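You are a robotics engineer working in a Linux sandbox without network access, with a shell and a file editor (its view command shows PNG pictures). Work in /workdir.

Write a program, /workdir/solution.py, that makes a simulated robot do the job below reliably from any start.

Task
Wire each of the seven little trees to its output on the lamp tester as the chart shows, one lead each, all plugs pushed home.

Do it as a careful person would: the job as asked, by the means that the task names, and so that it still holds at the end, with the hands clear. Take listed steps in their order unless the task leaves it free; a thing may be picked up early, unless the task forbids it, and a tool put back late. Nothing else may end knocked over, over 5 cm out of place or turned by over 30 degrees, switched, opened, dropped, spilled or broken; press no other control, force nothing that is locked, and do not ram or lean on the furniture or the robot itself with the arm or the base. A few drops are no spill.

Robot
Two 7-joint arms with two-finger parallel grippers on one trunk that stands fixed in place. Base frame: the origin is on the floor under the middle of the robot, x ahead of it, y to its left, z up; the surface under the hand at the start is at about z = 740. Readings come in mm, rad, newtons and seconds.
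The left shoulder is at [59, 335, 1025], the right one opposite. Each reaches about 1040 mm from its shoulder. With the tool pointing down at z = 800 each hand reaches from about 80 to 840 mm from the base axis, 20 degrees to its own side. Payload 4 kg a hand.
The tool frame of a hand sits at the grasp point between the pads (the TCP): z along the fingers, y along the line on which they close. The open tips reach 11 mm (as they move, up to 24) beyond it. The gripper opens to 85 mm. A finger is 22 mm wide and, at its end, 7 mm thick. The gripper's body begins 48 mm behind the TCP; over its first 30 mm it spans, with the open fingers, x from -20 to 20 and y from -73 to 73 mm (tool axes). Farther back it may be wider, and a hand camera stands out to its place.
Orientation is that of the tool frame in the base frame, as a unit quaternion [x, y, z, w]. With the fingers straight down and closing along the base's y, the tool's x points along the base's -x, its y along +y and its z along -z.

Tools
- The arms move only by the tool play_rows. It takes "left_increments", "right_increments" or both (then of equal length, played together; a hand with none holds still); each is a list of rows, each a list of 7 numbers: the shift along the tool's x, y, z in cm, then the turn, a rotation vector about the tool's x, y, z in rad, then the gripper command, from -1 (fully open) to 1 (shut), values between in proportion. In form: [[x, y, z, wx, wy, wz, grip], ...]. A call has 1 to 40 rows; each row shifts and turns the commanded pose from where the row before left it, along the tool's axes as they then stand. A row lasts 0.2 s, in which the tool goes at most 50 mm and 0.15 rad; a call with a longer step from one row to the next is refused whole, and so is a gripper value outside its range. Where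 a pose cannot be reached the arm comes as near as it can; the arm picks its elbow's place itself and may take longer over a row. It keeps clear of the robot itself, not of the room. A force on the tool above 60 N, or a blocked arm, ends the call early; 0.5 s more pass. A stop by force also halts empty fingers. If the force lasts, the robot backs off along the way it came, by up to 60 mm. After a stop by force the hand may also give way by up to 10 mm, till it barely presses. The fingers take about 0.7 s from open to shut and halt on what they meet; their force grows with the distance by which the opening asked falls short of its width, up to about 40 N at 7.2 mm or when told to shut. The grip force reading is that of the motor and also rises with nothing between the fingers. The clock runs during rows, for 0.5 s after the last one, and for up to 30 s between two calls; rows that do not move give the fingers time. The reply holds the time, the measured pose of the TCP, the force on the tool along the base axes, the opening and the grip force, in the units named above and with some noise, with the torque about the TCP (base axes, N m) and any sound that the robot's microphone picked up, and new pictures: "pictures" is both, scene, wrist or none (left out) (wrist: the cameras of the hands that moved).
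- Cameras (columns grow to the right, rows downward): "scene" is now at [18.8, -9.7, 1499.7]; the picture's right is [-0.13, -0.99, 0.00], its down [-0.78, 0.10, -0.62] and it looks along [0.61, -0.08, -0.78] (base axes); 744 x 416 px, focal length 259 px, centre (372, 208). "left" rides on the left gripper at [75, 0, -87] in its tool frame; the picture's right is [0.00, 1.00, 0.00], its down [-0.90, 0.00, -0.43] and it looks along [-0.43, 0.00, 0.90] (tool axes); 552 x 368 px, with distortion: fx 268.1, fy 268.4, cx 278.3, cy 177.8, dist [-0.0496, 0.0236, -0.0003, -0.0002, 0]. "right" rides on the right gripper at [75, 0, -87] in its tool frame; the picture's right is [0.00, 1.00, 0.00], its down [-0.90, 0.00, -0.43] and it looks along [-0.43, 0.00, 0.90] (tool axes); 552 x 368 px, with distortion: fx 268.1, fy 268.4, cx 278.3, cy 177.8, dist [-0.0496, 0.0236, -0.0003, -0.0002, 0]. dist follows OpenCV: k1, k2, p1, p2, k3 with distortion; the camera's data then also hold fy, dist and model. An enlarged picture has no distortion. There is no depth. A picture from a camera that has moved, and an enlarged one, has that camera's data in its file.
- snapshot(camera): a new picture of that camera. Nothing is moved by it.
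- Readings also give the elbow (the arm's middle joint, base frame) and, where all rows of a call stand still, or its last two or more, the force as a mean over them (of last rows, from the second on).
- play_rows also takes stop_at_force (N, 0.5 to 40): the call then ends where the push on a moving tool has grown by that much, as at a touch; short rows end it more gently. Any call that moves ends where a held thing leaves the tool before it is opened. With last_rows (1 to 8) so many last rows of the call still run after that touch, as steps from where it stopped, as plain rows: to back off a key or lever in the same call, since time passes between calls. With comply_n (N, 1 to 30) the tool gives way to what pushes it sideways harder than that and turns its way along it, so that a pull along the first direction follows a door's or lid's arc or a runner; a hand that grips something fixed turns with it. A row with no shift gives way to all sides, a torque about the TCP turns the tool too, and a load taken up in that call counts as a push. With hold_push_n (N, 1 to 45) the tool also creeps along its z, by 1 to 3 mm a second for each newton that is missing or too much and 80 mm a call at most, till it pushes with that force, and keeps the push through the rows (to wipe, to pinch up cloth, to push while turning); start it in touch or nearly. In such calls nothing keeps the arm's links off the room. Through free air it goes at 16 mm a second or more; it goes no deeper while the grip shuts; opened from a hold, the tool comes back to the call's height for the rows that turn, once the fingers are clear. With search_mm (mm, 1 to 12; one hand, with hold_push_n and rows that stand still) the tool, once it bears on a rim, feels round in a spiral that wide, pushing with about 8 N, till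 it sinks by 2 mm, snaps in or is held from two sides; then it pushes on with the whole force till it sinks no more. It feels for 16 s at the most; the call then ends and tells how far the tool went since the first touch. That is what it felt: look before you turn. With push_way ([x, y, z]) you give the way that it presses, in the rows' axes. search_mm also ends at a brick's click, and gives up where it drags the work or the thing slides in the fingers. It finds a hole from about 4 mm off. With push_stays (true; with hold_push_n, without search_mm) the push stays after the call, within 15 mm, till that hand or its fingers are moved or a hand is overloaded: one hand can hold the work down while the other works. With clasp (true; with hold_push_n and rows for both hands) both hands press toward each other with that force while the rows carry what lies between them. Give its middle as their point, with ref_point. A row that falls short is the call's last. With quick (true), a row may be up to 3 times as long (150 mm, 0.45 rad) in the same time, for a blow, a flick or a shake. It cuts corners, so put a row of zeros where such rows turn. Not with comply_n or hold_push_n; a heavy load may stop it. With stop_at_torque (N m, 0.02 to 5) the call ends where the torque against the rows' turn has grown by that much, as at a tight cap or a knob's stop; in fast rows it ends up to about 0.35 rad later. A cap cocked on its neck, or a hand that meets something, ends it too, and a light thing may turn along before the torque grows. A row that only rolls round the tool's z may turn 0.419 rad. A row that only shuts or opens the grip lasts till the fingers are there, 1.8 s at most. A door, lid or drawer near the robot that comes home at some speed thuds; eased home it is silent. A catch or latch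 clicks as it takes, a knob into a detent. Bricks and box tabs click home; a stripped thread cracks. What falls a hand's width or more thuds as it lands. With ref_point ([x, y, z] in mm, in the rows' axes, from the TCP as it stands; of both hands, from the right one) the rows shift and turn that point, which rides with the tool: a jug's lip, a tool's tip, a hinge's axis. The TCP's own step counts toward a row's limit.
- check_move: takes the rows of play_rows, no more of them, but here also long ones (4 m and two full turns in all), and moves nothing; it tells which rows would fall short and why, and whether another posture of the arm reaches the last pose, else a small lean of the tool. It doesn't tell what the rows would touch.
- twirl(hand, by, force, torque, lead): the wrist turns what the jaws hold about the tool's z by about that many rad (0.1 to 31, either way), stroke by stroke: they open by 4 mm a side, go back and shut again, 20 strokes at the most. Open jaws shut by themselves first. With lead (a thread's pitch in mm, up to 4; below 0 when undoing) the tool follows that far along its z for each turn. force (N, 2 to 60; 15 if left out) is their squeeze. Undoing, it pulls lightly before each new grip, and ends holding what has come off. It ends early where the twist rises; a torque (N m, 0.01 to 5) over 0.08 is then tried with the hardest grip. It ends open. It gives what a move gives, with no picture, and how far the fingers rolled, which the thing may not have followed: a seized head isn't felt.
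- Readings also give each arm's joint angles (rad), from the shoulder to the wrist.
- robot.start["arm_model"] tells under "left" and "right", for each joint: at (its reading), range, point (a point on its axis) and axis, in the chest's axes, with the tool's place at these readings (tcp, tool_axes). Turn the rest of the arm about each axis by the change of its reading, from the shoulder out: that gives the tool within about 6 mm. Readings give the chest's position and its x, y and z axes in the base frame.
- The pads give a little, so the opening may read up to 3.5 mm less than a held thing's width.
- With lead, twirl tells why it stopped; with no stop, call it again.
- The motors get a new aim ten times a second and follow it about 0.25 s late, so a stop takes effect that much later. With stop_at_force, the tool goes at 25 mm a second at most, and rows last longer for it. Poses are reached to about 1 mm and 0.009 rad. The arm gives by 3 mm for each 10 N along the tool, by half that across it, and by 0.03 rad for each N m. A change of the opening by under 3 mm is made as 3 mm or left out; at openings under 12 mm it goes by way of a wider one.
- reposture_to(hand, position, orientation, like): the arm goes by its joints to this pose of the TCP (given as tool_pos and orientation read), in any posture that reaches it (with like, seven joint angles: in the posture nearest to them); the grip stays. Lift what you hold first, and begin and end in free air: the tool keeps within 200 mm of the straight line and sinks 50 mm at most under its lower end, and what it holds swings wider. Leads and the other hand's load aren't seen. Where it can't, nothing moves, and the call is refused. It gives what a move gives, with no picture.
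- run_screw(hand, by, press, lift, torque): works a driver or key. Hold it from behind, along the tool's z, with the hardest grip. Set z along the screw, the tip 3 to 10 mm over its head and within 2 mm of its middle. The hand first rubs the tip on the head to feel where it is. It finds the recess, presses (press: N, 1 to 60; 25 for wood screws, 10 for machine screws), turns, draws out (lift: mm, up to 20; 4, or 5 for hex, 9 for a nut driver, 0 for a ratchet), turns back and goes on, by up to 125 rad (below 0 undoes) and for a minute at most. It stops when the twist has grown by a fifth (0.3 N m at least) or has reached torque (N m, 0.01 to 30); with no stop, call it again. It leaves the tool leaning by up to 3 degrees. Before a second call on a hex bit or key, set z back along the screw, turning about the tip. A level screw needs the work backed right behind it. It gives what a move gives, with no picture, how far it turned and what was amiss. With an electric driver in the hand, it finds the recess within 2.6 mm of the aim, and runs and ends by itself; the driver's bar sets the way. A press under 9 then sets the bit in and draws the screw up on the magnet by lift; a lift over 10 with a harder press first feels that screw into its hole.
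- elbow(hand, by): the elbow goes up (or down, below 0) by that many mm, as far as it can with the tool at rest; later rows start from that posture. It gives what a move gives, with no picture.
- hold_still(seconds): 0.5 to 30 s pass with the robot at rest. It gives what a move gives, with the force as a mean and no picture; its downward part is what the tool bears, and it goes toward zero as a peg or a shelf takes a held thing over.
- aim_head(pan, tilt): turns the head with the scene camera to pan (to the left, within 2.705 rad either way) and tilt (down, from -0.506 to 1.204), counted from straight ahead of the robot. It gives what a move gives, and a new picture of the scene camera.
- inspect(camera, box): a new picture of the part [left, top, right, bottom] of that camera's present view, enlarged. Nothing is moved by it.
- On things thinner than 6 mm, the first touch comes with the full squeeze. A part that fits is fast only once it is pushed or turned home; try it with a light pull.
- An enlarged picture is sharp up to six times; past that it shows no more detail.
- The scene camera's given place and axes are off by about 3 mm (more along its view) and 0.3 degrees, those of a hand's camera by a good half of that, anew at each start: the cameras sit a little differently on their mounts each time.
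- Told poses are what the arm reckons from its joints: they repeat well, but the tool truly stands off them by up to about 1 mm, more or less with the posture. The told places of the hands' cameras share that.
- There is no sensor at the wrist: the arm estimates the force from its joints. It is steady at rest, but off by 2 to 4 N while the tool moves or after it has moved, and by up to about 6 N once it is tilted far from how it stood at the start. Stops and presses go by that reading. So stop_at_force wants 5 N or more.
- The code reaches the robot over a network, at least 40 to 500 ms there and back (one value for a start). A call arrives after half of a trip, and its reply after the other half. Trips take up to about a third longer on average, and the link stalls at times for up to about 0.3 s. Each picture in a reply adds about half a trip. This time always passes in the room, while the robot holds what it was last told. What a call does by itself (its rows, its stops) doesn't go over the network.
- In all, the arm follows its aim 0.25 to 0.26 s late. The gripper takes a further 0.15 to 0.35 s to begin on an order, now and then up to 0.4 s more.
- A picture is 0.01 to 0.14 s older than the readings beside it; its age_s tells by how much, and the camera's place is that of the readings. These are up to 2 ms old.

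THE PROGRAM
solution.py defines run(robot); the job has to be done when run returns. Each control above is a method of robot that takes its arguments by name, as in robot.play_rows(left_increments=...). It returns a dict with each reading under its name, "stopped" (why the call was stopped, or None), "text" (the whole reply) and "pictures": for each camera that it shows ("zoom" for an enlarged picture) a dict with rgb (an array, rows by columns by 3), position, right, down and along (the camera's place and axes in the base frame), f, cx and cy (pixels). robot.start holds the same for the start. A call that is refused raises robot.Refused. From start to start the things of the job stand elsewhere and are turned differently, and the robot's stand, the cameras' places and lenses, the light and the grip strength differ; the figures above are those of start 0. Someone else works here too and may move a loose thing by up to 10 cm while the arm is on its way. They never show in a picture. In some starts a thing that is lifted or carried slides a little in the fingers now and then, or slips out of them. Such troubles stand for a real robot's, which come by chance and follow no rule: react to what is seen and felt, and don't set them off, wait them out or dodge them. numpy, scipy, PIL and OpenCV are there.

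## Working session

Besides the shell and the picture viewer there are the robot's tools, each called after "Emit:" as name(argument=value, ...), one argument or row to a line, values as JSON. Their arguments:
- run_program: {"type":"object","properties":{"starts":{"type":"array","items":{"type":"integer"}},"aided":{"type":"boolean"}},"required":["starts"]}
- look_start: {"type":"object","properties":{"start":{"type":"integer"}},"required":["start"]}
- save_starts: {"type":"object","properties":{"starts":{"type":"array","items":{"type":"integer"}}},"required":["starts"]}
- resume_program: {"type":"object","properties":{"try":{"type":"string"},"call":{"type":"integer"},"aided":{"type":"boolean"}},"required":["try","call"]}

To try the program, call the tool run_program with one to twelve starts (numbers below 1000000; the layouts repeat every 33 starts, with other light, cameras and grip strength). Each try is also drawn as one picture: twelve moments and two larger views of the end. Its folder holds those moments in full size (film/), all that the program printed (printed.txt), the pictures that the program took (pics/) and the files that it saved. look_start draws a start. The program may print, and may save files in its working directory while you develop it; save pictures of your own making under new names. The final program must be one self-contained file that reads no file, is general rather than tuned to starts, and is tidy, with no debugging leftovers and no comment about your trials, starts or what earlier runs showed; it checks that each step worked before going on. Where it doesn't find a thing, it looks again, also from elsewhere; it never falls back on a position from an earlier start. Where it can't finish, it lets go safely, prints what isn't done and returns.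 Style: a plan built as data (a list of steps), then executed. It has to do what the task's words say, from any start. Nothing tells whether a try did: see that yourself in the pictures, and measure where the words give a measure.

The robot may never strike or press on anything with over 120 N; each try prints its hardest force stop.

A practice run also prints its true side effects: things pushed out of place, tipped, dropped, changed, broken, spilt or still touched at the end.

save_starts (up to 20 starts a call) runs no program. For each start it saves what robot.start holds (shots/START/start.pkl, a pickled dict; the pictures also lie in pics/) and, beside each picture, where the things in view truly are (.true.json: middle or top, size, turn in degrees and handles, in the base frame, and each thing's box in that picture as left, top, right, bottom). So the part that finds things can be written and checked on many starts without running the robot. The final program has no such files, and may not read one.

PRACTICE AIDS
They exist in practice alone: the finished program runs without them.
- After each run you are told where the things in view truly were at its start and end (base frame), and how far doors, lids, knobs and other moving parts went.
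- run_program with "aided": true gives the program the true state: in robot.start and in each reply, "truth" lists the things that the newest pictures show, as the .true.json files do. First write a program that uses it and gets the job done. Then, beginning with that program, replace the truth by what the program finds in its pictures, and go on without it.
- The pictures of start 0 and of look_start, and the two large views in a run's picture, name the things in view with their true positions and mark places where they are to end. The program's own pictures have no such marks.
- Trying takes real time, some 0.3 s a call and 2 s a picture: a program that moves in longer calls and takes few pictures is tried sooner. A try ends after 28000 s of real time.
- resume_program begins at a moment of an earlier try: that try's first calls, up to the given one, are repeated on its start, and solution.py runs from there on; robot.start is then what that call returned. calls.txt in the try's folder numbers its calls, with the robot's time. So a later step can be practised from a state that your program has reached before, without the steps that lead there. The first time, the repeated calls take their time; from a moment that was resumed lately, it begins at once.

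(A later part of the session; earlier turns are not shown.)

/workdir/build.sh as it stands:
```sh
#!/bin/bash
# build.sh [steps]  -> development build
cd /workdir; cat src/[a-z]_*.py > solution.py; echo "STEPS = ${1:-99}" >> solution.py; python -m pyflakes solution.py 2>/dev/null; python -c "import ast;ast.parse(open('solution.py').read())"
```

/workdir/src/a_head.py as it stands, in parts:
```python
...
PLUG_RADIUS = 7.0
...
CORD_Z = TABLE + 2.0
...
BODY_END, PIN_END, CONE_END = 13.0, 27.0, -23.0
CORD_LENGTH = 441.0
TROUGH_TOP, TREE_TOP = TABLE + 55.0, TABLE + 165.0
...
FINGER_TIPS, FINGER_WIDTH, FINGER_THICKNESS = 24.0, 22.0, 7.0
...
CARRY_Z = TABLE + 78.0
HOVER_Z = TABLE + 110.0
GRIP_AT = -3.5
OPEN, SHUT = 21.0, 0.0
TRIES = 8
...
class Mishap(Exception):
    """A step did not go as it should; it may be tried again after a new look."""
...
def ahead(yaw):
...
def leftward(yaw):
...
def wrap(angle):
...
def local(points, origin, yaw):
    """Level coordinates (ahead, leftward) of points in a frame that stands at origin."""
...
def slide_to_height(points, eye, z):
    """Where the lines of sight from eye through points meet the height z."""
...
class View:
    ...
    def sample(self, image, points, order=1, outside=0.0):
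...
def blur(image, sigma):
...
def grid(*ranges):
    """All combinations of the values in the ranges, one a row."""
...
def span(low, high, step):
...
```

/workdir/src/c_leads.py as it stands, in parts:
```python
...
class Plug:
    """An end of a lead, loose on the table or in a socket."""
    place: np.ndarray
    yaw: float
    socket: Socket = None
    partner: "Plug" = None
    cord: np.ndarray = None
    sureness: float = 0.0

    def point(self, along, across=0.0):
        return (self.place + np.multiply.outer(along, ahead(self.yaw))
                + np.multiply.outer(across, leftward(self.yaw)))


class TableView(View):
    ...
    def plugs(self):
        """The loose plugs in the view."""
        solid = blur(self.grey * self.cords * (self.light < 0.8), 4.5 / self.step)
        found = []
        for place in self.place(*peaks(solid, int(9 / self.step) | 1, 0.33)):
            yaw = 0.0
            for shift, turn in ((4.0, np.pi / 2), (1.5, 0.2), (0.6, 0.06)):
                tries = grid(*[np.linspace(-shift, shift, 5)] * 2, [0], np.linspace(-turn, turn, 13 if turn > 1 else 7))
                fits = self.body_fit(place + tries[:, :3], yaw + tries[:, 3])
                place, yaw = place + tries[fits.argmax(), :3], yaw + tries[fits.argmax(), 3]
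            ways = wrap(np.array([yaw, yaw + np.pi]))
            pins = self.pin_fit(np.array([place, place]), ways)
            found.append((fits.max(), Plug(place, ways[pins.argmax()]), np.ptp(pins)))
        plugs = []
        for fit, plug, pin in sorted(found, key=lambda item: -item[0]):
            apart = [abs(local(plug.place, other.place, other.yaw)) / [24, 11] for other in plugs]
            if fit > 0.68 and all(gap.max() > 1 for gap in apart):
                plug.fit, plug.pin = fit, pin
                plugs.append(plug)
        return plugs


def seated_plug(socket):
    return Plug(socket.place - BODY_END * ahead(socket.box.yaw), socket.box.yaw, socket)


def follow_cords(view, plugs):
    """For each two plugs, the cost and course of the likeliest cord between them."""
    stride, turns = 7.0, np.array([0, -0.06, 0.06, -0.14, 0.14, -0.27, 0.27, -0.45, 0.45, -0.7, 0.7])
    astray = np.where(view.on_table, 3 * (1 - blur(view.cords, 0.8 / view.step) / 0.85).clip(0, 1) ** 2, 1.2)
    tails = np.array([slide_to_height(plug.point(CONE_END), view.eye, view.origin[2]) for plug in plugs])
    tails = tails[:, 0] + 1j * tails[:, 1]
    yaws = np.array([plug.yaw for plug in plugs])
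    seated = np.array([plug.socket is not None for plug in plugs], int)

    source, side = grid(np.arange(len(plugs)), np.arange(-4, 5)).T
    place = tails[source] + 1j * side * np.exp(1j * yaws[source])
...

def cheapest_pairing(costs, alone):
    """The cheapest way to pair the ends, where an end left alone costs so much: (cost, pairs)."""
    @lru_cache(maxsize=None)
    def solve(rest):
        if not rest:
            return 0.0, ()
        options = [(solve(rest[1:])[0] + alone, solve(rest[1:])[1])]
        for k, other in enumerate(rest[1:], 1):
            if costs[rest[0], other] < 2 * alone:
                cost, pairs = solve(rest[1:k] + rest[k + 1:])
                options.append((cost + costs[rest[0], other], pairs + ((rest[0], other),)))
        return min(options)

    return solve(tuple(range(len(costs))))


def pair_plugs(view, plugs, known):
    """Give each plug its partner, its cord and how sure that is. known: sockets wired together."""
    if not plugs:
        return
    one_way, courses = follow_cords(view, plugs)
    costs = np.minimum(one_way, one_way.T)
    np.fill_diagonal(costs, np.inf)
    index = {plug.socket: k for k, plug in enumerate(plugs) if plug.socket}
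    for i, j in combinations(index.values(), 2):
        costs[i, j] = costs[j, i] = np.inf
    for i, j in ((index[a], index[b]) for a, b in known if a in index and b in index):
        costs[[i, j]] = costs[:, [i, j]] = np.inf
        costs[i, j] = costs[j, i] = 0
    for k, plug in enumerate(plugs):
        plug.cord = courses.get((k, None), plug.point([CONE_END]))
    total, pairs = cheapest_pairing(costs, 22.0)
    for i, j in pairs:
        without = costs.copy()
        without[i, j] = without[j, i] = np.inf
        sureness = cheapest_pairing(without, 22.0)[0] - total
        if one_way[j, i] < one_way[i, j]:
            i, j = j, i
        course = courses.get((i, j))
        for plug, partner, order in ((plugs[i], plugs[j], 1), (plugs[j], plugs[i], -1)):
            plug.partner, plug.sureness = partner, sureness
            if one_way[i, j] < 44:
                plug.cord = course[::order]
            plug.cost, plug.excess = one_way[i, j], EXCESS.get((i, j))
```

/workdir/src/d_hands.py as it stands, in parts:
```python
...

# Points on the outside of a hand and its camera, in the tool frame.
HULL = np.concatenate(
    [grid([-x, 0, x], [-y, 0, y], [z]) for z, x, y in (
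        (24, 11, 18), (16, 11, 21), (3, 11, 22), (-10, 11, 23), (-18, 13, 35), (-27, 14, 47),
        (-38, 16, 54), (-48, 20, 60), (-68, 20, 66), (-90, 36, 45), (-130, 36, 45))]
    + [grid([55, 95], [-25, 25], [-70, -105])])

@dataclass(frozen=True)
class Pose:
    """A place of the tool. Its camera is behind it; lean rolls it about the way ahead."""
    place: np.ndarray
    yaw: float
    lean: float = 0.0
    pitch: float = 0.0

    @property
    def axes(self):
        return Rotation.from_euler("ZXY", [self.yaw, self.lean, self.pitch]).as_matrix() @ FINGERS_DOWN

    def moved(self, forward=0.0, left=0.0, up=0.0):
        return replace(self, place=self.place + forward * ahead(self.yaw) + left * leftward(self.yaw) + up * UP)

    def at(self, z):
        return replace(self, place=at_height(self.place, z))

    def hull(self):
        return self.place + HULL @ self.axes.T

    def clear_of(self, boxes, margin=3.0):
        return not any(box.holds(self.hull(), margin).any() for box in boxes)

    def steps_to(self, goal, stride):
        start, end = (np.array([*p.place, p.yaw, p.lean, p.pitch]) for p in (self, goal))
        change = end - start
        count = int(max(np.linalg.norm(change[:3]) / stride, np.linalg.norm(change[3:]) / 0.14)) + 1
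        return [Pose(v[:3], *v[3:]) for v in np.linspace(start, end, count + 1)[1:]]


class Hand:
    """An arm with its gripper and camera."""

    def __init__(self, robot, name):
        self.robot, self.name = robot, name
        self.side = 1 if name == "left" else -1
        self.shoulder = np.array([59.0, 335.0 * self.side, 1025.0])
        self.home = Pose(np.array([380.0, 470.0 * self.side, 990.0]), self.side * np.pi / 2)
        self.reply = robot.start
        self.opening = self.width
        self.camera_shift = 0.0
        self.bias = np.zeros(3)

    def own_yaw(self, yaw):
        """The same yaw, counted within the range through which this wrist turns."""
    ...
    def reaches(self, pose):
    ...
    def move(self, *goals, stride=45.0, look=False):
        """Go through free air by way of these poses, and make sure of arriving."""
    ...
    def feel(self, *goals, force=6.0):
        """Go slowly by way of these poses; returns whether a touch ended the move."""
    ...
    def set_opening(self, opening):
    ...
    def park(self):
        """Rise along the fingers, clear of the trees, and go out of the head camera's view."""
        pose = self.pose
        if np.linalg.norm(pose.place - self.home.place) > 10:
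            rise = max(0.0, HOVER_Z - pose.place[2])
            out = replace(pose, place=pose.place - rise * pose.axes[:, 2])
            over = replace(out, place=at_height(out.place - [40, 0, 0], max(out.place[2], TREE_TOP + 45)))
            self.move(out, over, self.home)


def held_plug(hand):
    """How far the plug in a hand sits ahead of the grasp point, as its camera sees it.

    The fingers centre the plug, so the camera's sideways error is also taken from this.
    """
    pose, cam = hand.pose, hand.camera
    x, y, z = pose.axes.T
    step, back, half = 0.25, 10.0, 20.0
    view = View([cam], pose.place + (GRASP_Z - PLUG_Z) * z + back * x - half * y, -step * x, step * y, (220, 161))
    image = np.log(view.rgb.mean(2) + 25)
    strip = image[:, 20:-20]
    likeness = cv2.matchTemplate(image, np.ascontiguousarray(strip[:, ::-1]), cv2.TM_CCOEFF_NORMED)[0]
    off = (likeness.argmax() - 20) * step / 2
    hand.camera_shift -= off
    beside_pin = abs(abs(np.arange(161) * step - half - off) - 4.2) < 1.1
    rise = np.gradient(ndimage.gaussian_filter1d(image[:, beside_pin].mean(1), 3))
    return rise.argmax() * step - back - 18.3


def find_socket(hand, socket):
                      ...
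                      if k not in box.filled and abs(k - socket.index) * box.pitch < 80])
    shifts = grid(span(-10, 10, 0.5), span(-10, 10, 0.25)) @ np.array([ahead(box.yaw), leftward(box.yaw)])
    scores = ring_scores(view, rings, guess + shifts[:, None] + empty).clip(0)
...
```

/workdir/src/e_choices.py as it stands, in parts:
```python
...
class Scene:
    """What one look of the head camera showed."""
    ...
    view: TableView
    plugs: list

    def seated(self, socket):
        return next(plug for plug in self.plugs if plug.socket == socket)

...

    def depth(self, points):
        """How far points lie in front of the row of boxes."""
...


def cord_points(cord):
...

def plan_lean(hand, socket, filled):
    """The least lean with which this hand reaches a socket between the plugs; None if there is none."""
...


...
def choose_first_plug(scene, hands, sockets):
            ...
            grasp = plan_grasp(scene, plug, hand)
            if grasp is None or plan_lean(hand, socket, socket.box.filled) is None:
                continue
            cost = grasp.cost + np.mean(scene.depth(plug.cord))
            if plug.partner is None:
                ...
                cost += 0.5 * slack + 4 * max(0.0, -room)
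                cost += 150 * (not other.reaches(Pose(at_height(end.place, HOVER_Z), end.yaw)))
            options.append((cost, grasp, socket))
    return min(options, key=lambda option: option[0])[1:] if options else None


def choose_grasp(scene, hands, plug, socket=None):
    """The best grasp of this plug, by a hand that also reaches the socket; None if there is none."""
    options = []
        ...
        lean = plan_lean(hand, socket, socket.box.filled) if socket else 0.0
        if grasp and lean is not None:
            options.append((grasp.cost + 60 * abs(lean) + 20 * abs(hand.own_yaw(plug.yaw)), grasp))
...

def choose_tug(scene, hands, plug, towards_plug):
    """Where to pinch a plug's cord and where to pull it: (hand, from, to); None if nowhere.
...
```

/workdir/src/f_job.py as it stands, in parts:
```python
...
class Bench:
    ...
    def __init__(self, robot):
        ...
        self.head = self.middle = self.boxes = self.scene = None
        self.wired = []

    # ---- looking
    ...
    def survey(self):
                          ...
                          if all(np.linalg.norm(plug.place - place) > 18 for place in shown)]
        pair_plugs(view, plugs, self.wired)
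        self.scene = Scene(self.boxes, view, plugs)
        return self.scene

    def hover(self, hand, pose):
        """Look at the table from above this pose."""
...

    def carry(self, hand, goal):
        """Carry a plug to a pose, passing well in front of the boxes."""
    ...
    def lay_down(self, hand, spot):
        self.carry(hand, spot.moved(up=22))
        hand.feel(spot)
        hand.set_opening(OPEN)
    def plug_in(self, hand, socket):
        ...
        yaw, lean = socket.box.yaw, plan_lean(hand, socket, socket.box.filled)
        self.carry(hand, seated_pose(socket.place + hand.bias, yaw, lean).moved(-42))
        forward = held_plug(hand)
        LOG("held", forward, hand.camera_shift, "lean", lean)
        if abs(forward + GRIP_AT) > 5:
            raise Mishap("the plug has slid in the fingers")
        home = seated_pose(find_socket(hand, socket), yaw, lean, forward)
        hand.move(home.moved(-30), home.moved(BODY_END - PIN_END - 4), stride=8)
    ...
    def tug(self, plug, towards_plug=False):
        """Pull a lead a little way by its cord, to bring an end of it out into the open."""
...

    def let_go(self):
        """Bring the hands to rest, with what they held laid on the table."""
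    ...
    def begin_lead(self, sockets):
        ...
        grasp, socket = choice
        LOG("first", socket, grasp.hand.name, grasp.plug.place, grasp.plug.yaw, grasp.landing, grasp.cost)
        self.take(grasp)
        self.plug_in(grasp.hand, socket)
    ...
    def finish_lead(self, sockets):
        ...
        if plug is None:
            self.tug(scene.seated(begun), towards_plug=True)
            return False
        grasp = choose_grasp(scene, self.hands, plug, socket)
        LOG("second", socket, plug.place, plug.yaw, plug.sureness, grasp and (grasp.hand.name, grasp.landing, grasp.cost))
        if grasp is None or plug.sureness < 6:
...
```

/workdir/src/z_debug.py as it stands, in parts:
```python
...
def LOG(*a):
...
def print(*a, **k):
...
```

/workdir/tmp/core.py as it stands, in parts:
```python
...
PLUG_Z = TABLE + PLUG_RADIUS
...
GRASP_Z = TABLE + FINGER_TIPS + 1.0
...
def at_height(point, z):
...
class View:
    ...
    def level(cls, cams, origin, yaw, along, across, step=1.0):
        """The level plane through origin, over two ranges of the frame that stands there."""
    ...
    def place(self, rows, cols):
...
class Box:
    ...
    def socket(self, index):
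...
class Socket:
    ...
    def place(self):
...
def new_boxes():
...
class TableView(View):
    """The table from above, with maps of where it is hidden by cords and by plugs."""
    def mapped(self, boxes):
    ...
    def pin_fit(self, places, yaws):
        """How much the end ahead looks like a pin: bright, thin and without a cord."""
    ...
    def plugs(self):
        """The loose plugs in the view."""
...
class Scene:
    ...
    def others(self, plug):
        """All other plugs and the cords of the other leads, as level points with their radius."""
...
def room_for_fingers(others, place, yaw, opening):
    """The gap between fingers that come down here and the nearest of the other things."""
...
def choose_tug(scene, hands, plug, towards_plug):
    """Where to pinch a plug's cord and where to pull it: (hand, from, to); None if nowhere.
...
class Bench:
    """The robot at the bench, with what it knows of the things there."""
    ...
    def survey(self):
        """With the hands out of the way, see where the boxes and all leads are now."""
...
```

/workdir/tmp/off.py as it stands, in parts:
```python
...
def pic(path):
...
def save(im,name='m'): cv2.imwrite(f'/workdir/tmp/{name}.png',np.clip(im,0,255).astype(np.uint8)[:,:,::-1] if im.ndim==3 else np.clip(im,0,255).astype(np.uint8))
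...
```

View /workdir/tmp/m.png

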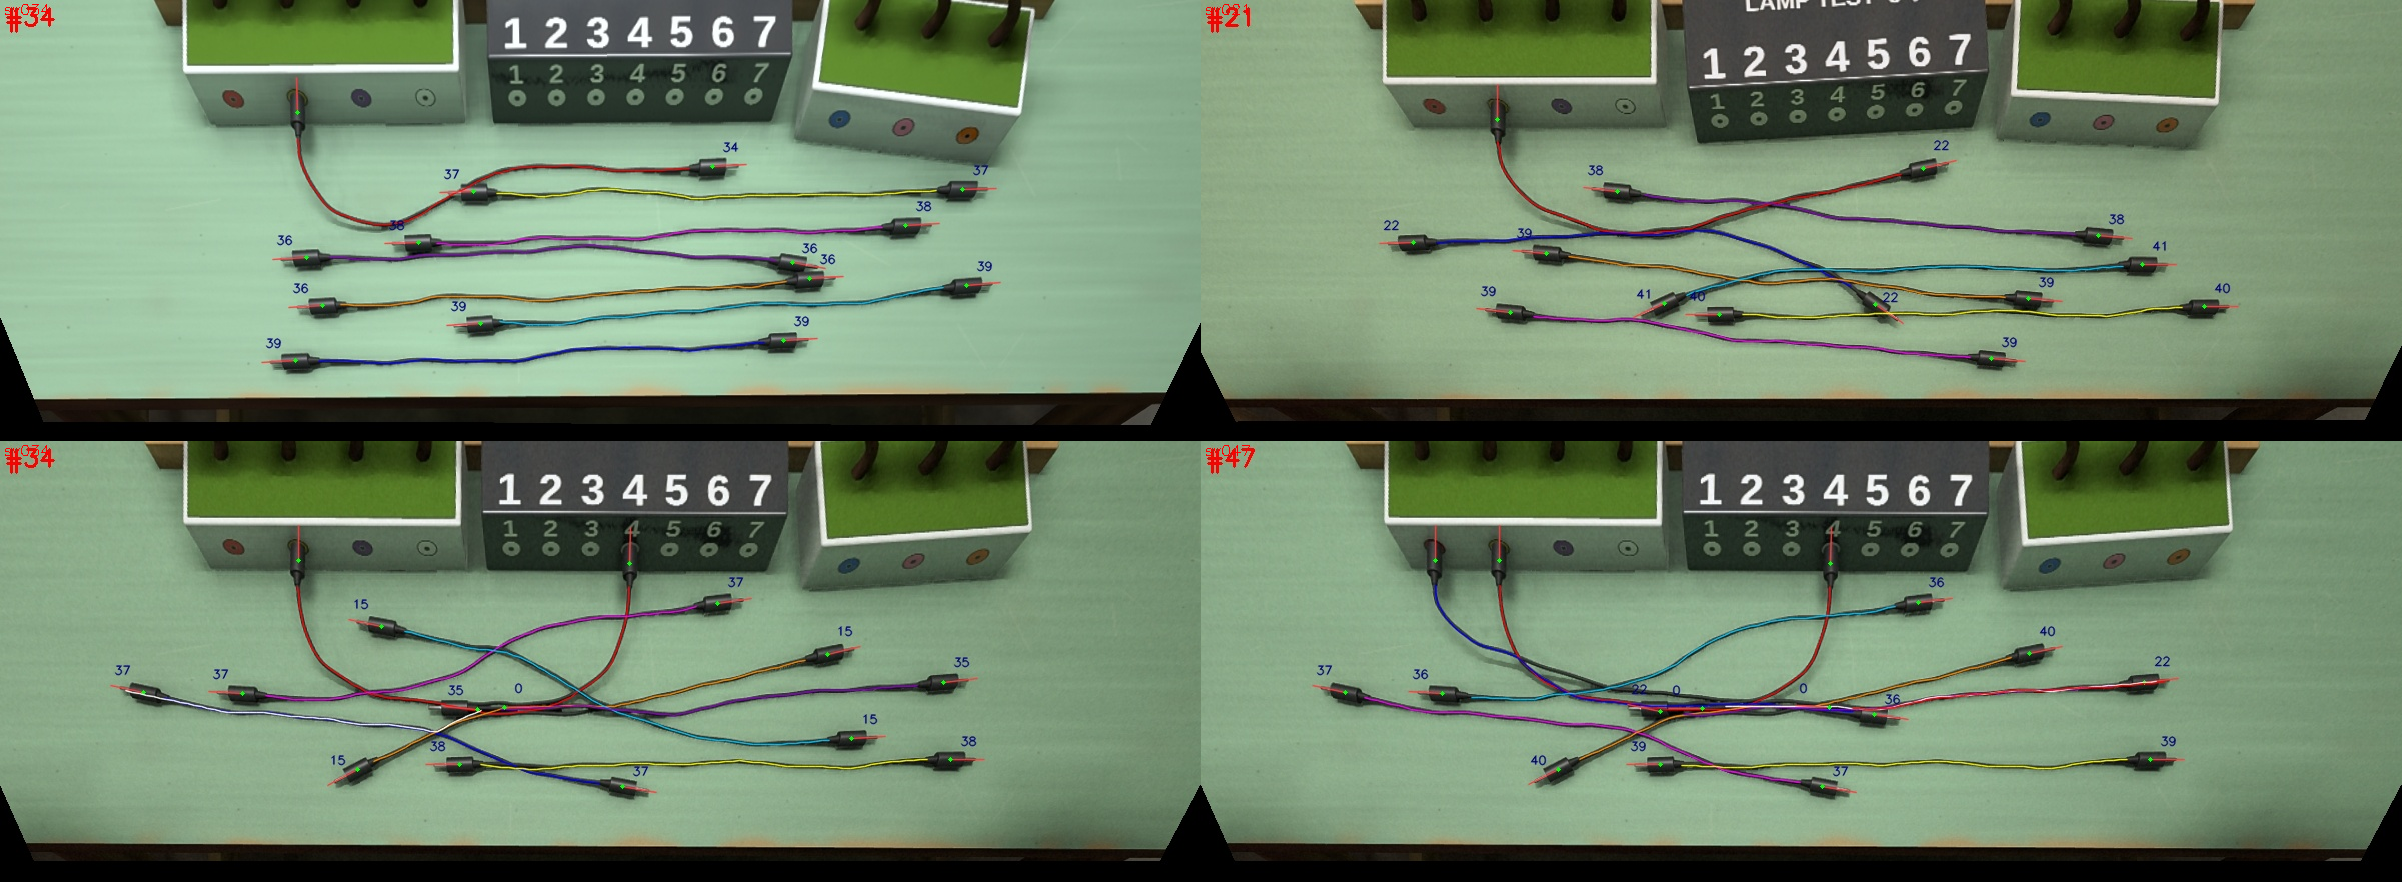

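```bash
cd /workdir/tmp && cat >> off.py <<'E'
class _R:
    start=pickle.load(open('/workdir/shots/0/start.pkl','rb'))
def bench_of(path):
    d=pickle.load(open(path if path[0]=='/' else '/workdir/runs/'+path,'rb')); b=Bench(_R); b.middle=d['middle']; b.head=d['head']
    b.boxes=new_boxes()
    for bx,v in zip(b.boxes,d['boxes']): vars(bx).update(v)
    b.wired=[tuple(Socket(b.boxes[i],k) for i,k in w) for w in d['wired']]
    for h,(bias,cs) in zip(b.hands,d['hands']): h.park=lambda:None; h.bias=bias; h.camera_shift=cs
    b.cams=d['cams']; b.table_pictures=lambda:d['cams']
    return b
E
cat > t7.py <<'E'
from off import *
b=bench_of('010_start13/sv021.pkl'); sc=b.survey(); p=sc.plugs[0].partner
print(p.place,len(p.cord),p.cord[[0,-1]], p.cost,p.excess)
o=sc.others(p); c=p.cord
print([round(room_for_fingers(o,c[k],np.arctan2(*(c[k+2]-c[k-2])[1::-1]),14)) for k in range(4,len(c)-14)])
print([int(Pose(at_height(c[k],GRASP_Z),np.arctan2(*(c[k+2]-c[k-2])[1::-1])).clear_of(b.boxes,8)) for k in range(4,len(c)-14)])
for f in ('034','047'):
    b=bench_of(f'010_start2/sv{f}.pkl'); sc=b.survey()
    print(np.array([[*p.place[:2],p.fit,p.pin,sc.view.pin_fit(p.place[None],np.array([p.yaw]))[0],p.sureness] for p in sc.plugs if not p.socket]).T)
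b=bench_of('010_start0/sv034.pkl'); sc=b.survey(); p=sc.plugs[0].partner; h,s,e=choose_tug(sc,b.hands,p,False); print(h.name,s,e)
cam=pic('/workdir/runs/010_start0/pics/046_left.png')
v=TableView.level([cam], at_height(s.place, PLUG_Z), s.yaw,(-75, 50), (-60, 60), 0.5).mapped(b.boxes)
cam2=pic('/workdir/runs/010_start2/pics/'+sorted(os.path.basename(f) for f in glob.glob('/workdir/runs/010_start2/pics/*right.png'))[-2])
v2=TableView.level([cam2], np.array([451,-124,PLUG_Z]), -1.7,(-75, 50), (-60, 60), 0.5).mapped(b.boxes)
g=lambda a: np.repeat(a[...,None]*255.,3,2)
save(np.vstack([np.hstack([cv2.resize(c['rgb'],(376,251)),v.rgb,g(v.grey),g(v.cords),g(v.on_table)]) for c,v in ((cam,v),(cam2,v2))]))
E
python t7.py
```

```text
[ 553.95 -120.25  747.  ] 66 [[551.92 -98.57 742.  ]
 [584.35 307.59 742.  ]] 6.595833161006558 -2.7432238754988703
[15, 14, 13, 12, 10, 8, 5, 3, 1, -2, -4, -6, -8, -10, -12, -11, -12, -11, -10, -8, -6, -4, -2, -4, -7, -9, -11, -12, -12, -12, -12, -12, -12, -12, -12, -12, -12, -12, -13, -13, -12, -11, -8, -5, -3, 0, 1, 4]
[0, 0, 0, 0, 0, 0, 0, 0, 0, 0, 0, 0, 0, 0, 0, 0, 0, 0, 0, 0, 1, 1, 1, 1, 1, 1, 1, 1, 1, 1, 1, 1, 1, 1, 1, 1, 1, 1, 1, 1, 1, 1, 1, 1, 1, 1, 1, 1]
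[[ 479.    477.55  401.7   433.3   407.25  385.25  412.05  568.25  545.3   517.25  461.75  489.5   463.7 ]
 [ 402.75  303.8   189.05 -305.1    86.55  -76.15 -403.75 -171.25  164.7  -280.9    69.   -397.05   42.05]
 [   0.9     0.9     0.87    0.86    0.85    0.84    0.84    0.83    0.82    0.82    0.81    0.79    0.69]
 [   1.19    1.41    1.17    1.14    1.54    1.31    1.11    1.35    1.26    0.85    0.24    1.36    0.55]
 [   0.41    0.62    0.65    0.43    0.6     0.51    0.23    0.47    0.53    0.2    -1.26    0.44   -1.03]
 [  37.29   36.58   14.55   14.55   38.11   37.29   38.11   36.58   14.55   14.55   35.32   35.32    0.  ]]
[[ 478.7   457.3   385.25  402.3   477.7   412.    518.    407.25  489.5   463.45  568.9   460.5   464.  ]
 [ 401.95 -127.    -75.2   189.15  304.75 -403.45 -282.25   87.   -396.8    45.25 -170.9    86.8   -82.  ]
 [   0.91    0.89    0.86    0.85    0.85    0.85    0.85    0.84    0.82    0.81    0.78    0.74    0.73]
 [   1.34    2.04    1.2     1.04    1.61    1.07    1.13    1.64    1.41    0.61    0.99    0.21    0.09]
 [   0.36    0.61    0.45    0.62    0.69    0.17    0.39    0.62    0.44   -1.04    0.48   -0.69   -1.15]
 [  37.47   35.74   37.47   40.24   36.06   38.72   40.24   38.72   22.13    0.     36.06   22.13    0.  ]]
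left Pose(place=array([615.53, 120.36, 765.  ]), yaw=np.float64(2.14246636922106), lean=0.0, pitch=0.0) Pose(place=array([601.01, 193.41, 765.  ]), yaw=np.float64(2.14246636922106), lean=0.0, pitch=0.0)
```

View /workdir/tmp/m.png

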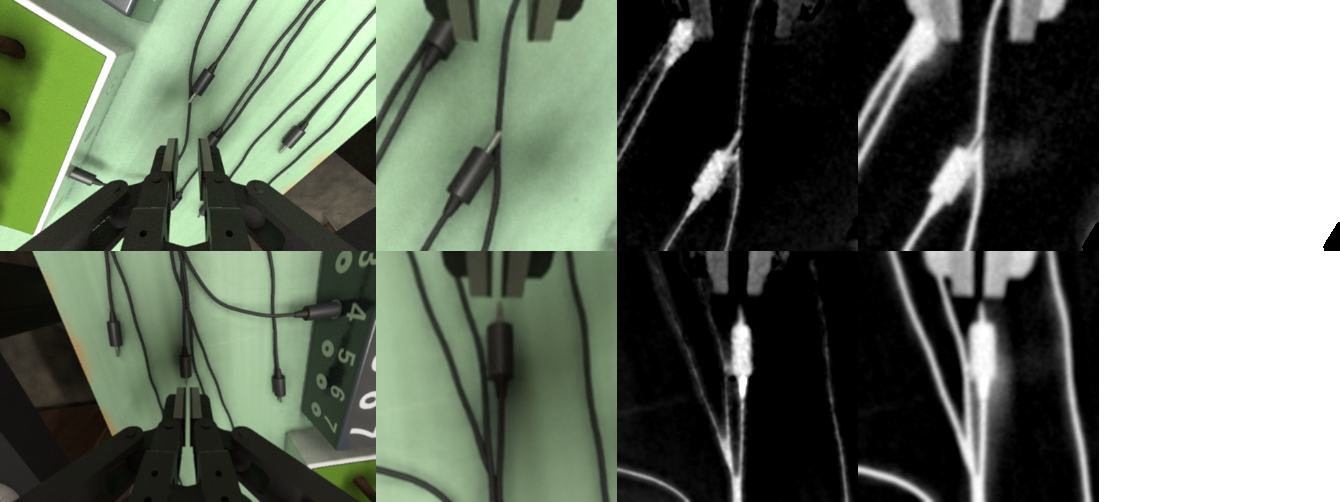

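```bash
cd /workdir && cat > tmp/ed.py <<'E'
class Ed:
    def __init__(s,name): s.p='/workdir/src/'+name; s.s=open(s.p).read()
    def r(s,a,b):
        assert s.s.count(a)==1,(s.s.count(a),a); s.s=s.s.replace(a,b); return s
    def between(s,a,b,new):
        i=s.s.index(a); j=s.s.index(b,i) if b else len(s.s); s.s=s.s[:i]+new+s.s[j:]; return s
    def w(s): open(s.p,'w').write(s.s)
E
cat > tmp/e1.py <<'E'
from ed import Ed
e=Ed('c_leads.py')
e.r('''    socket: Socket = None
''','''    socket: Socket = None
    doubtful: bool = False
''')
e.between("            ways = wrap(","def seated_plug",'''            found.append((fits.max(), place, yaw))
        plugs = []
        for fit, place, yaw in sorted(found, key=lambda item: -item[0]):
            apart = [abs(local(place, other.place, other.yaw)) / [20, 11] for other in plugs]
            if fit > 0.68 and all(gap.max() > 1 for gap in apart):
                ways = wrap(np.array([yaw, yaw + np.pi]))
                pins = self.pin_fit(np.array([place, place]), ways)
                plugs += [Plug(place, way, doubtful=pin < -0.35 or np.ptp(pins) < 0.5)
                          for way, pin in zip(ways, pins) if pin > pins.max() - 0.5]
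        return plugs


''')
e.r('''        """The loose plugs in the view."""''','''        """The plugs in the view. One whose pin is not plain is doubtful, and may be listed both ways round."""''')
e.r('''where an end left alone costs so much: (cost, pairs)."""''','''given what each costs if left alone: (cost, pairs)."""''')
e.r("[0] + alone, solve","[0] + alone[rest[0]], solve").r("< 2 * alone:","< alone[rest[0]] + alone[other]:")
e.r('''    """Give each plug its partner, its cord and how sure that is. known: sockets wired together."""
    if not plugs:
        return
''','''    """Give each plug its partner, its cord and how sure that is; known are the sockets wired together.

    Returns the plugs without the doubtful ones that no cord leads to.
    """
    if not plugs:
        return []
    alone = [6.0 if plug.doubtful else 26.0 for plug in plugs]
''')
e.r("cheapest_pairing(costs, 22.0)","cheapest_pairing(costs, alone)").r("cheapest_pairing(without, 22.0)","cheapest_pairing(without, alone)")
e.r("if one_way[i, j] < 44:","if one_way[i, j] < 60:")
e.r('''EXCESS.get((i, j))
''','''EXCESS.get((i, j))
    return [plug for plug in plugs if plug.partner or not plug.doubtful]
''')
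e.w()

e=Ed('d_hands.py')
e.r("# Points on the outside of a hand and its camera, in the tool frame.","# Points on the outside of a hand that stands open for a plug, and of its camera, in the tool frame.")
e.r("(24, 11, 18), (16, 11, 21), (3, 11, 22), (-10, 11, 23), (-18, 13, 35), (-27, 14, 47),\n        (-38, 16, 54), (-48, 20, 60), (-68, 20, 66)",
    "(24, 11, 17), (16, 11, 21), (3, 11, 22), (-10, 11, 23), (-18, 13, 33), (-27, 14, 42), (-33, 16, 45),\n        (-39, 16, 49), (-45, 20, 52), (-55, 20, 58), (-66, 20, 64)")
e.r('''    def at(self, z):''','''    def drawn_back(self, distance):
        return replace(self, place=self.place - distance * self.axes[:, 2])

    def at(self, z):''')
e.r('''        self.camera_shift = 0.0
        self.bias = np.zeros(3)
''','''        self.depth = GRASP_Z - PLUG_Z  # how far beyond the grasp point the held plug's axis lies
        self.camera_shift = 0.0
        self.bias = np.zeros(3)  # where this hand sees things, less where the head sees them
''')
e.r('''            rise = max(0.0, HOVER_Z - pose.place[2])
            out = replace(pose, place=pose.place - rise * pose.axes[:, 2])
''','''            out = pose.drawn_back(max(0.0, HOVER_Z - pose.place[2]))
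''')
e.r("pose.place + (GRASP_Z - PLUG_Z) * z + back","pose.place + hand.depth * z + back")
e.r("- back - 18.3","- back - 16.0")
e.r("shifts = grid(span(-10, 10, 0.5)","shifts = grid(span(-14, 14, 0.5)")
e.w()

e=Ed('e_choices.py')
e.r('''    plugs: list

''','''    plugs: list
    setbacks: list

''')
e.r('''    def depth(self''','''    def setbacks_near(self, place):
        """How often a try to take hold of something here has failed."""
        return sum(np.linalg.norm((place - other)[:2]) < 12 for other in self.setbacks)

    def depth(self''')
e.between("@dataclass\nclass Grasp","def plan_lean",'''@dataclass
class Grasp:
    """The fingers come down at landing along the plug, and from there slide to its body.

    Beside a box the hand leans away from it; the table then leaves a shallower hold.
    """
    hand: Hand
    plug: Plug
    landing: float
    opening: float
    lean: float
    backs_out: bool = False
    cost: float = 0.0

    @property
    def depth(self):
        lift = 1 + (OPEN / 2 + FINGER_THICKNESS) * abs(np.sin(self.lean)) * 0.8
        return FINGER_TIPS - (PLUG_RADIUS - lift) / np.cos(self.lean)

    @property
    def firm(self):
        return abs(self.lean) < 0.22

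    def pose(self, along):
        return Pose(self.plug.point(along), self.plug.yaw, self.lean).drawn_back(self.depth)


def plan_grasp(scene, plug, hand):
    """How this hand can take a loose plug without catching another cord; None if it cannot."""
    others = np.r_[scene.others(plug), cord_points(plug.cord[12:])]
    along, across = local(others, plug.place, plug.yaw).T
    crossings = along[abs(across) < 6]

    def crossed(low, high):
        return bool(((crossings > low) & (crossings < high)).any())

    def possible(pose):
        return (hand.reaches(pose) and hand.reaches(replace(pose, lean=0.0).at(HOVER_Z))
                and pose.clear_of(scene.boxes))

    setbacks = scene.setbacks_near(plug.place)
    options = []
    for landing, opening, usable, cost in ((GRIP_AT, OPEN, True, 0), (-36, 13, not crossed(-28, -12), 25),
                                           (41, 3, not crossed(12, 32), 30)):
        room = room_for_fingers(others, plug.point(landing), plug.yaw, opening)
        if usable and room > -2 and setbacks < 2:
            leaning = (Grasp(hand, plug, landing, opening, lean) for lean in (0, -0.1, 0.1, -0.2, 0.2, -0.3, 0.3))
            grasp = next((g for g in leaning if possible(g.pose(landing)) and possible(g.pose(GRIP_AT))), None)
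            if grasp:
                grasp.backs_out = landing <= GRIP_AT and crossed(-14, 30)
                grasp.cost = cost + 20 * max(0.0, 2 - room) + 100 * abs(grasp.lean) + 50 * (setbacks + plug.doubtful)
                options.append(grasp)
    return min(options, key=lambda grasp: grasp.cost, default=None)


def seated_pose(place, yaw, lean, depth=GRASP_Z - PLUG_Z, forward=-GRIP_AT):
    """The pose of a hand whose plug, held so deep and so far ahead, is home in a socket at this place."""
    return Pose(place - (BODY_END + forward) * ahead(yaw), yaw, lean).drawn_back(depth)


''')
e.r('''            if grasp is None or plan_lean(hand, socket, socket.box.filled) is None:
                continue
''','''            if grasp is None or not grasp.firm or plan_lean(hand, socket, socket.box.filled) is None:
                continue
''')
e.r('''                cost += 150 * (not other.reaches(Pose(at_height(end.place, HOVER_Z), end.yaw)))
''','''                pose = Pose(at_height(end.place, GRASP_Z), end.yaw)
                cost += 150 * (not other.reaches(pose.at(HOVER_Z))) + 25 * (not pose.clear_of(scene.boxes, -12))
''')
e.r('''by a hand that also reaches the socket; None if there is none."""''','''fit for plugging it in if a socket is given; None if there is none."""''')
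e.r("if grasp and lean is not None:","if grasp and lean is not None and (grasp.firm or socket is None):")
e.between("def choose_tug",None,'''def choose_tug(scene, hands, plug, far_end):
    """Where to pinch a plug's cord and where to pull it: (hand, from, to); None if nowhere.

    The pull draws out the plug itself, or with far_end the other end of its cord.
    """
    others, options = scene.others(plug), []
    cord = plug.cord[::-1] if far_end else plug.cord
    held = plug.socket if far_end else plug.partner and plug.partner.socket
    for k in range(4, len(cord) - (12 if held else 4)):
        way = cord[k + 2] - cord[k - 2]
        heading = np.arctan2(way[1], way[0])
        room = room_for_fingers(others, cord[k], heading, PINCH)
        if room < -1:
            continue
        cost = k + 4 * max(0.0, 5 - room) + 40 * scene.setbacks_near(cord[k])
        for swerve in (0, -0.5, 0.5, -1.0, 1.0):
            goal = cord[k] + 75 * ahead(heading + swerve)
            if held and np.linalg.norm(goal - cord[-1]) > 0.85 * CORD_STRIDE * (len(cord) - k):
                continue
            if 60 < scene.depth(goal) < 255:
                options += [(cost + 12 * abs(swerve) + 0.4 * max(0.0, 120 - scene.depth(goal)) + abs(hand.own_yaw(yaw)),
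                             hand, Pose(at_height(cord[k], GRASP_Z), yaw), Pose(at_height(goal, GRASP_Z), yaw))
                            for hand in hands for yaw in (heading, heading + np.pi)]
    for _, hand, start, end in sorted(options, key=lambda option: option[0]):
        if all(hand.reaches(pose) and hand.reaches(pose.at(HOVER_Z)) and pose.clear_of(scene.boxes, 1)
               for pose in (start, end)):
            return hand, start, end
    return None


''')
e.w()

e=Ed('c_leads.py'); e.r("stride, turns = 7.0, np","stride, turns = CORD_STRIDE, np").w()
e=Ed('a_head.py'); e.r("OPEN, SHUT = 21.0, 0.0","OPEN, PINCH, SHUT = 21.0, 13.0, 0.0").r("CORD_LENGTH = 441.0","CORD_LENGTH, CORD_STRIDE = 441.0, 7.0").w()

e=Ed('f_job.py')
e.r("        self.wired = []\n","        self.wired, self.setbacks = [], []\n")
e.r('''        pair_plugs(view, plugs, self.wired)
        self.scene = Scene(self.boxes, view, plugs)
''','''        self.scene = Scene(self.boxes, view, pair_plugs(view, plugs, self.wired), self.setbacks)
''')
e.between("    def hover","    def carry",'''    def hover(self, hand, place, yaw):
        """Look at the table from above a place that the head camera has shown."""
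        above = Pose(at_height(place + hand.bias, HOVER_Z), yaw).moved(-25)
        while not above.clear_of(self.boxes, 8):
            above = above.moved(up=12)
        hand.move(above.at(max(above.place[2], TREE_TOP + 35)), above, look=True)
        return TableView.level([hand.camera], at_height(place + hand.bias, PLUG_Z), yaw,
                               (-75, 50), (-60, 60), 0.5).mapped(self.boxes)

    # ---- handling plugs and cords

    def take(self, grasp):
        """Take a loose plug by its body and lift it."""
        hand, seen = grasp.hand, grasp.plug
        self.setbacks.append(seen.place)
        hand.opening = grasp.opening
        near = [plug for plug in self.hover(hand, seen.place, seen.yaw).plugs()
                if np.linalg.norm(plug.place - seen.place - hand.bias) < 13 and abs(wrap(plug.yaw - seen.yaw)) < 0.6]
        if not near:
            raise Mishap("the plug is not where it was")
        grasp = replace(grasp, plug=near[0])
        LOG("hover", near[0].place - seen.place, wrap(near[0].yaw - seen.yaw), near[0].doubtful)
        for other in self.hands:
            if other is hand or not other.bias.any():
                other.bias = other.bias + (near[0].place - seen.place - other.bias) * (0.5 if other.bias.any() else 1)

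        landing, grip = grasp.pose(grasp.landing), grasp.pose(GRIP_AT)
        hand.move(landing.drawn_back(hand.pose.place[2] - GRASP_Z - 10), landing.drawn_back(20))
        if hand.feel(landing) and hand.pose.place[2] > landing.place[2] + 1.5:
            raise Mishap("the fingers came down on something")
        if grasp.landing != GRIP_AT:
            hand.set_opening(OPEN)
            if hand.feel(grip, force=8):
                raise Mishap("the fingers could not slide to the plug")
        hand.set_opening(SHUT)
        if not hand.holds_plug:
            raise Mishap("the fingers did not close on the plug alone")
        self.setbacks.pop()
        hand.depth = grasp.depth
        grip = grip.moved(-28 if grasp.backs_out else 0)
        hand.move(grip, grip.drawn_back(CARRY_Z - GRASP_Z), stride=15)

''')
e.r('''        self.carry(hand, spot.moved(up=22))
''','''        spot = spot.at(PLUG_Z + hand.depth)
        self.carry(hand, spot.moved(up=22))
''')
e.r("seated_pose(socket.place + hand.bias, yaw, lean)","seated_pose(socket.place + hand.bias, yaw, lean, hand.depth)")
e.r("yaw, lean, forward)","yaw, lean, hand.depth, forward)").r("GRIP_AT) > 5:","GRIP_AT) > 6:")
e.between("    def tug","    def let_go",'''    def tug(self, plug, far_end=False):
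        """Pull a lead a little way by its cord, to bring an end of it out into the open."""
        choice = choose_tug(self.scene, self.hands, plug, far_end)
        if choice is None:
            raise Mishap("the cord cannot be pinched anywhere")
        hand, start, end = choice
        LOG("tug", hand.name, start.place, end.place)
        self.setbacks.append(start.place)
        hand.opening = PINCH
        view = self.hover(hand, start.place, start.yaw)
        piece = plug.cord[np.linalg.norm(plug.cord - at_height(start.place, CORD_Z), axis=1) < 22]
        across = span(-6, 6, 0.5)
        shifts = hand.bias + across[:, None] * leftward(start.yaw)
        cover = view.sample(blur(view.cords, 3), slide_to_height(piece + shifts[:, None], view.eye, PLUG_Z)).mean(1)
        best = (cover - 0.02 * abs(across)).argmax()
        if cover[best] < 0.45:
            raise Mishap("the cord is not where it was")
        start = replace(start, place=start.place + shifts[best])
        hand.move(start.at(hand.pose.place[2] - 10), start.moved(up=20))
        hand.feel(start.moved(up=-3))
        hand.move(hand.pose.moved(up=0.7))
        hand.set_opening(SHUT)
        LOG("pinch", hand.width, hand.pose.place)
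        if not 1.0 < hand.width < 5.5:
            raise Mishap("the fingers did not close on one cord")
        hand.feel(start.moved(up=4), end.moved(up=4), force=8)
        hand.set_opening(PINCH)

''')
e.r("towards_plug=True","far_end=True")
e.r("grasp.landing, grasp.cost)\n        self.take","grasp.landing, grasp.lean, grasp.cost)\n        self.take").r("grasp.landing, grasp.cost))","grasp.landing, grasp.lean, grasp.cost))")
e.w()
E
cd tmp && python e1.py && cat > t7.py <<'E'
from off import *
for f in ('010_start13/sv021','010_start0/sv034','010_start2/sv034','010_start2/sv047'):
    b=bench_of(f+'.pkl'); t=time.time(); sc=b.survey(); p=sc.plugs[0].partner; t1=time.time()
    print(f,len(sc.plugs),[(int(p.doubtful),round(p.sureness)) for p in sc.plugs if not p.socket])
    if not p.socket:
        g=choose_grasp(sc,b.hands,p); print(g and (g.hand.name,g.landing,g.lean,g.depth)); tg=choose_tug(sc,b.hands,p,False); print(tg and (tg[1].place,tg[2].place),t1-t,time.time()-t1)
E
python t7.py; python mock.py 0 | head -5 | cut -c1-200
```

```text
010_start13/sv021 14 [(0, 23), (0, 47), (0, 47), (0, 47), (1, 29), (0, 47), (0, 48), (0, 48), (0, 46), (0, 29), (0, 23), (0, 46), (0, 23)]
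('right', -3.5, 0.2, np.float64(20.71590742747426))
(array([533.38, -23.39, 765.  ]), array([463.56,   4.01, 765.  ])) 1.483588695526123 0.027730226516723633
010_start0/sv034 14 [(0, 47), (0, 46), (0, 36), (0, 47), (0, 47), (0, 36), (0, 45), (0, 36), (0, 36), (0, 47), (0, 45), (0, 46), (0, 42)]
('right', -3.5, 0.1, np.float64(19.374559898793578))
(array([615.53, 120.36, 765.  ]), array([574.95, 183.43, 765.  ])) 0.9511141777038574 0.032645225524902344
010_start2/sv034 14 [(0, 45), (0, 44), (0, 14), (0, 14), (0, 46), (0, 45), (0, 46), (0, 44), (0, 14), (0, 14), (1, 23), (0, 23)]
010_start2/sv047 14 [(0, 22), (0, 24), (0, 22), (0, 48), (0, 44), (0, 47), (0, 48), (0, 47), (0, 22), (0, 44), (1, 22)]
first plug of the lead from socket 2 of the long trough to output 4: the fingers did not close on the plug alone
second plug of the lead from socket 2 of the long trough to output 4: the cord cannot be pinched anywhere
second plug of the lead from socket 2 of the long trough to output 4: the cord cannot be pinched anywhere
second plug of the lead from socket 2 of the long trough to output 4: the cord cannot be pinched anywhere
second plug of the lead from socket 2 of the long trough to output 4: the cord cannot be pinched anywhere
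```

```bash
cd /workdir && ./build.sh
```

```text
(no output)
```

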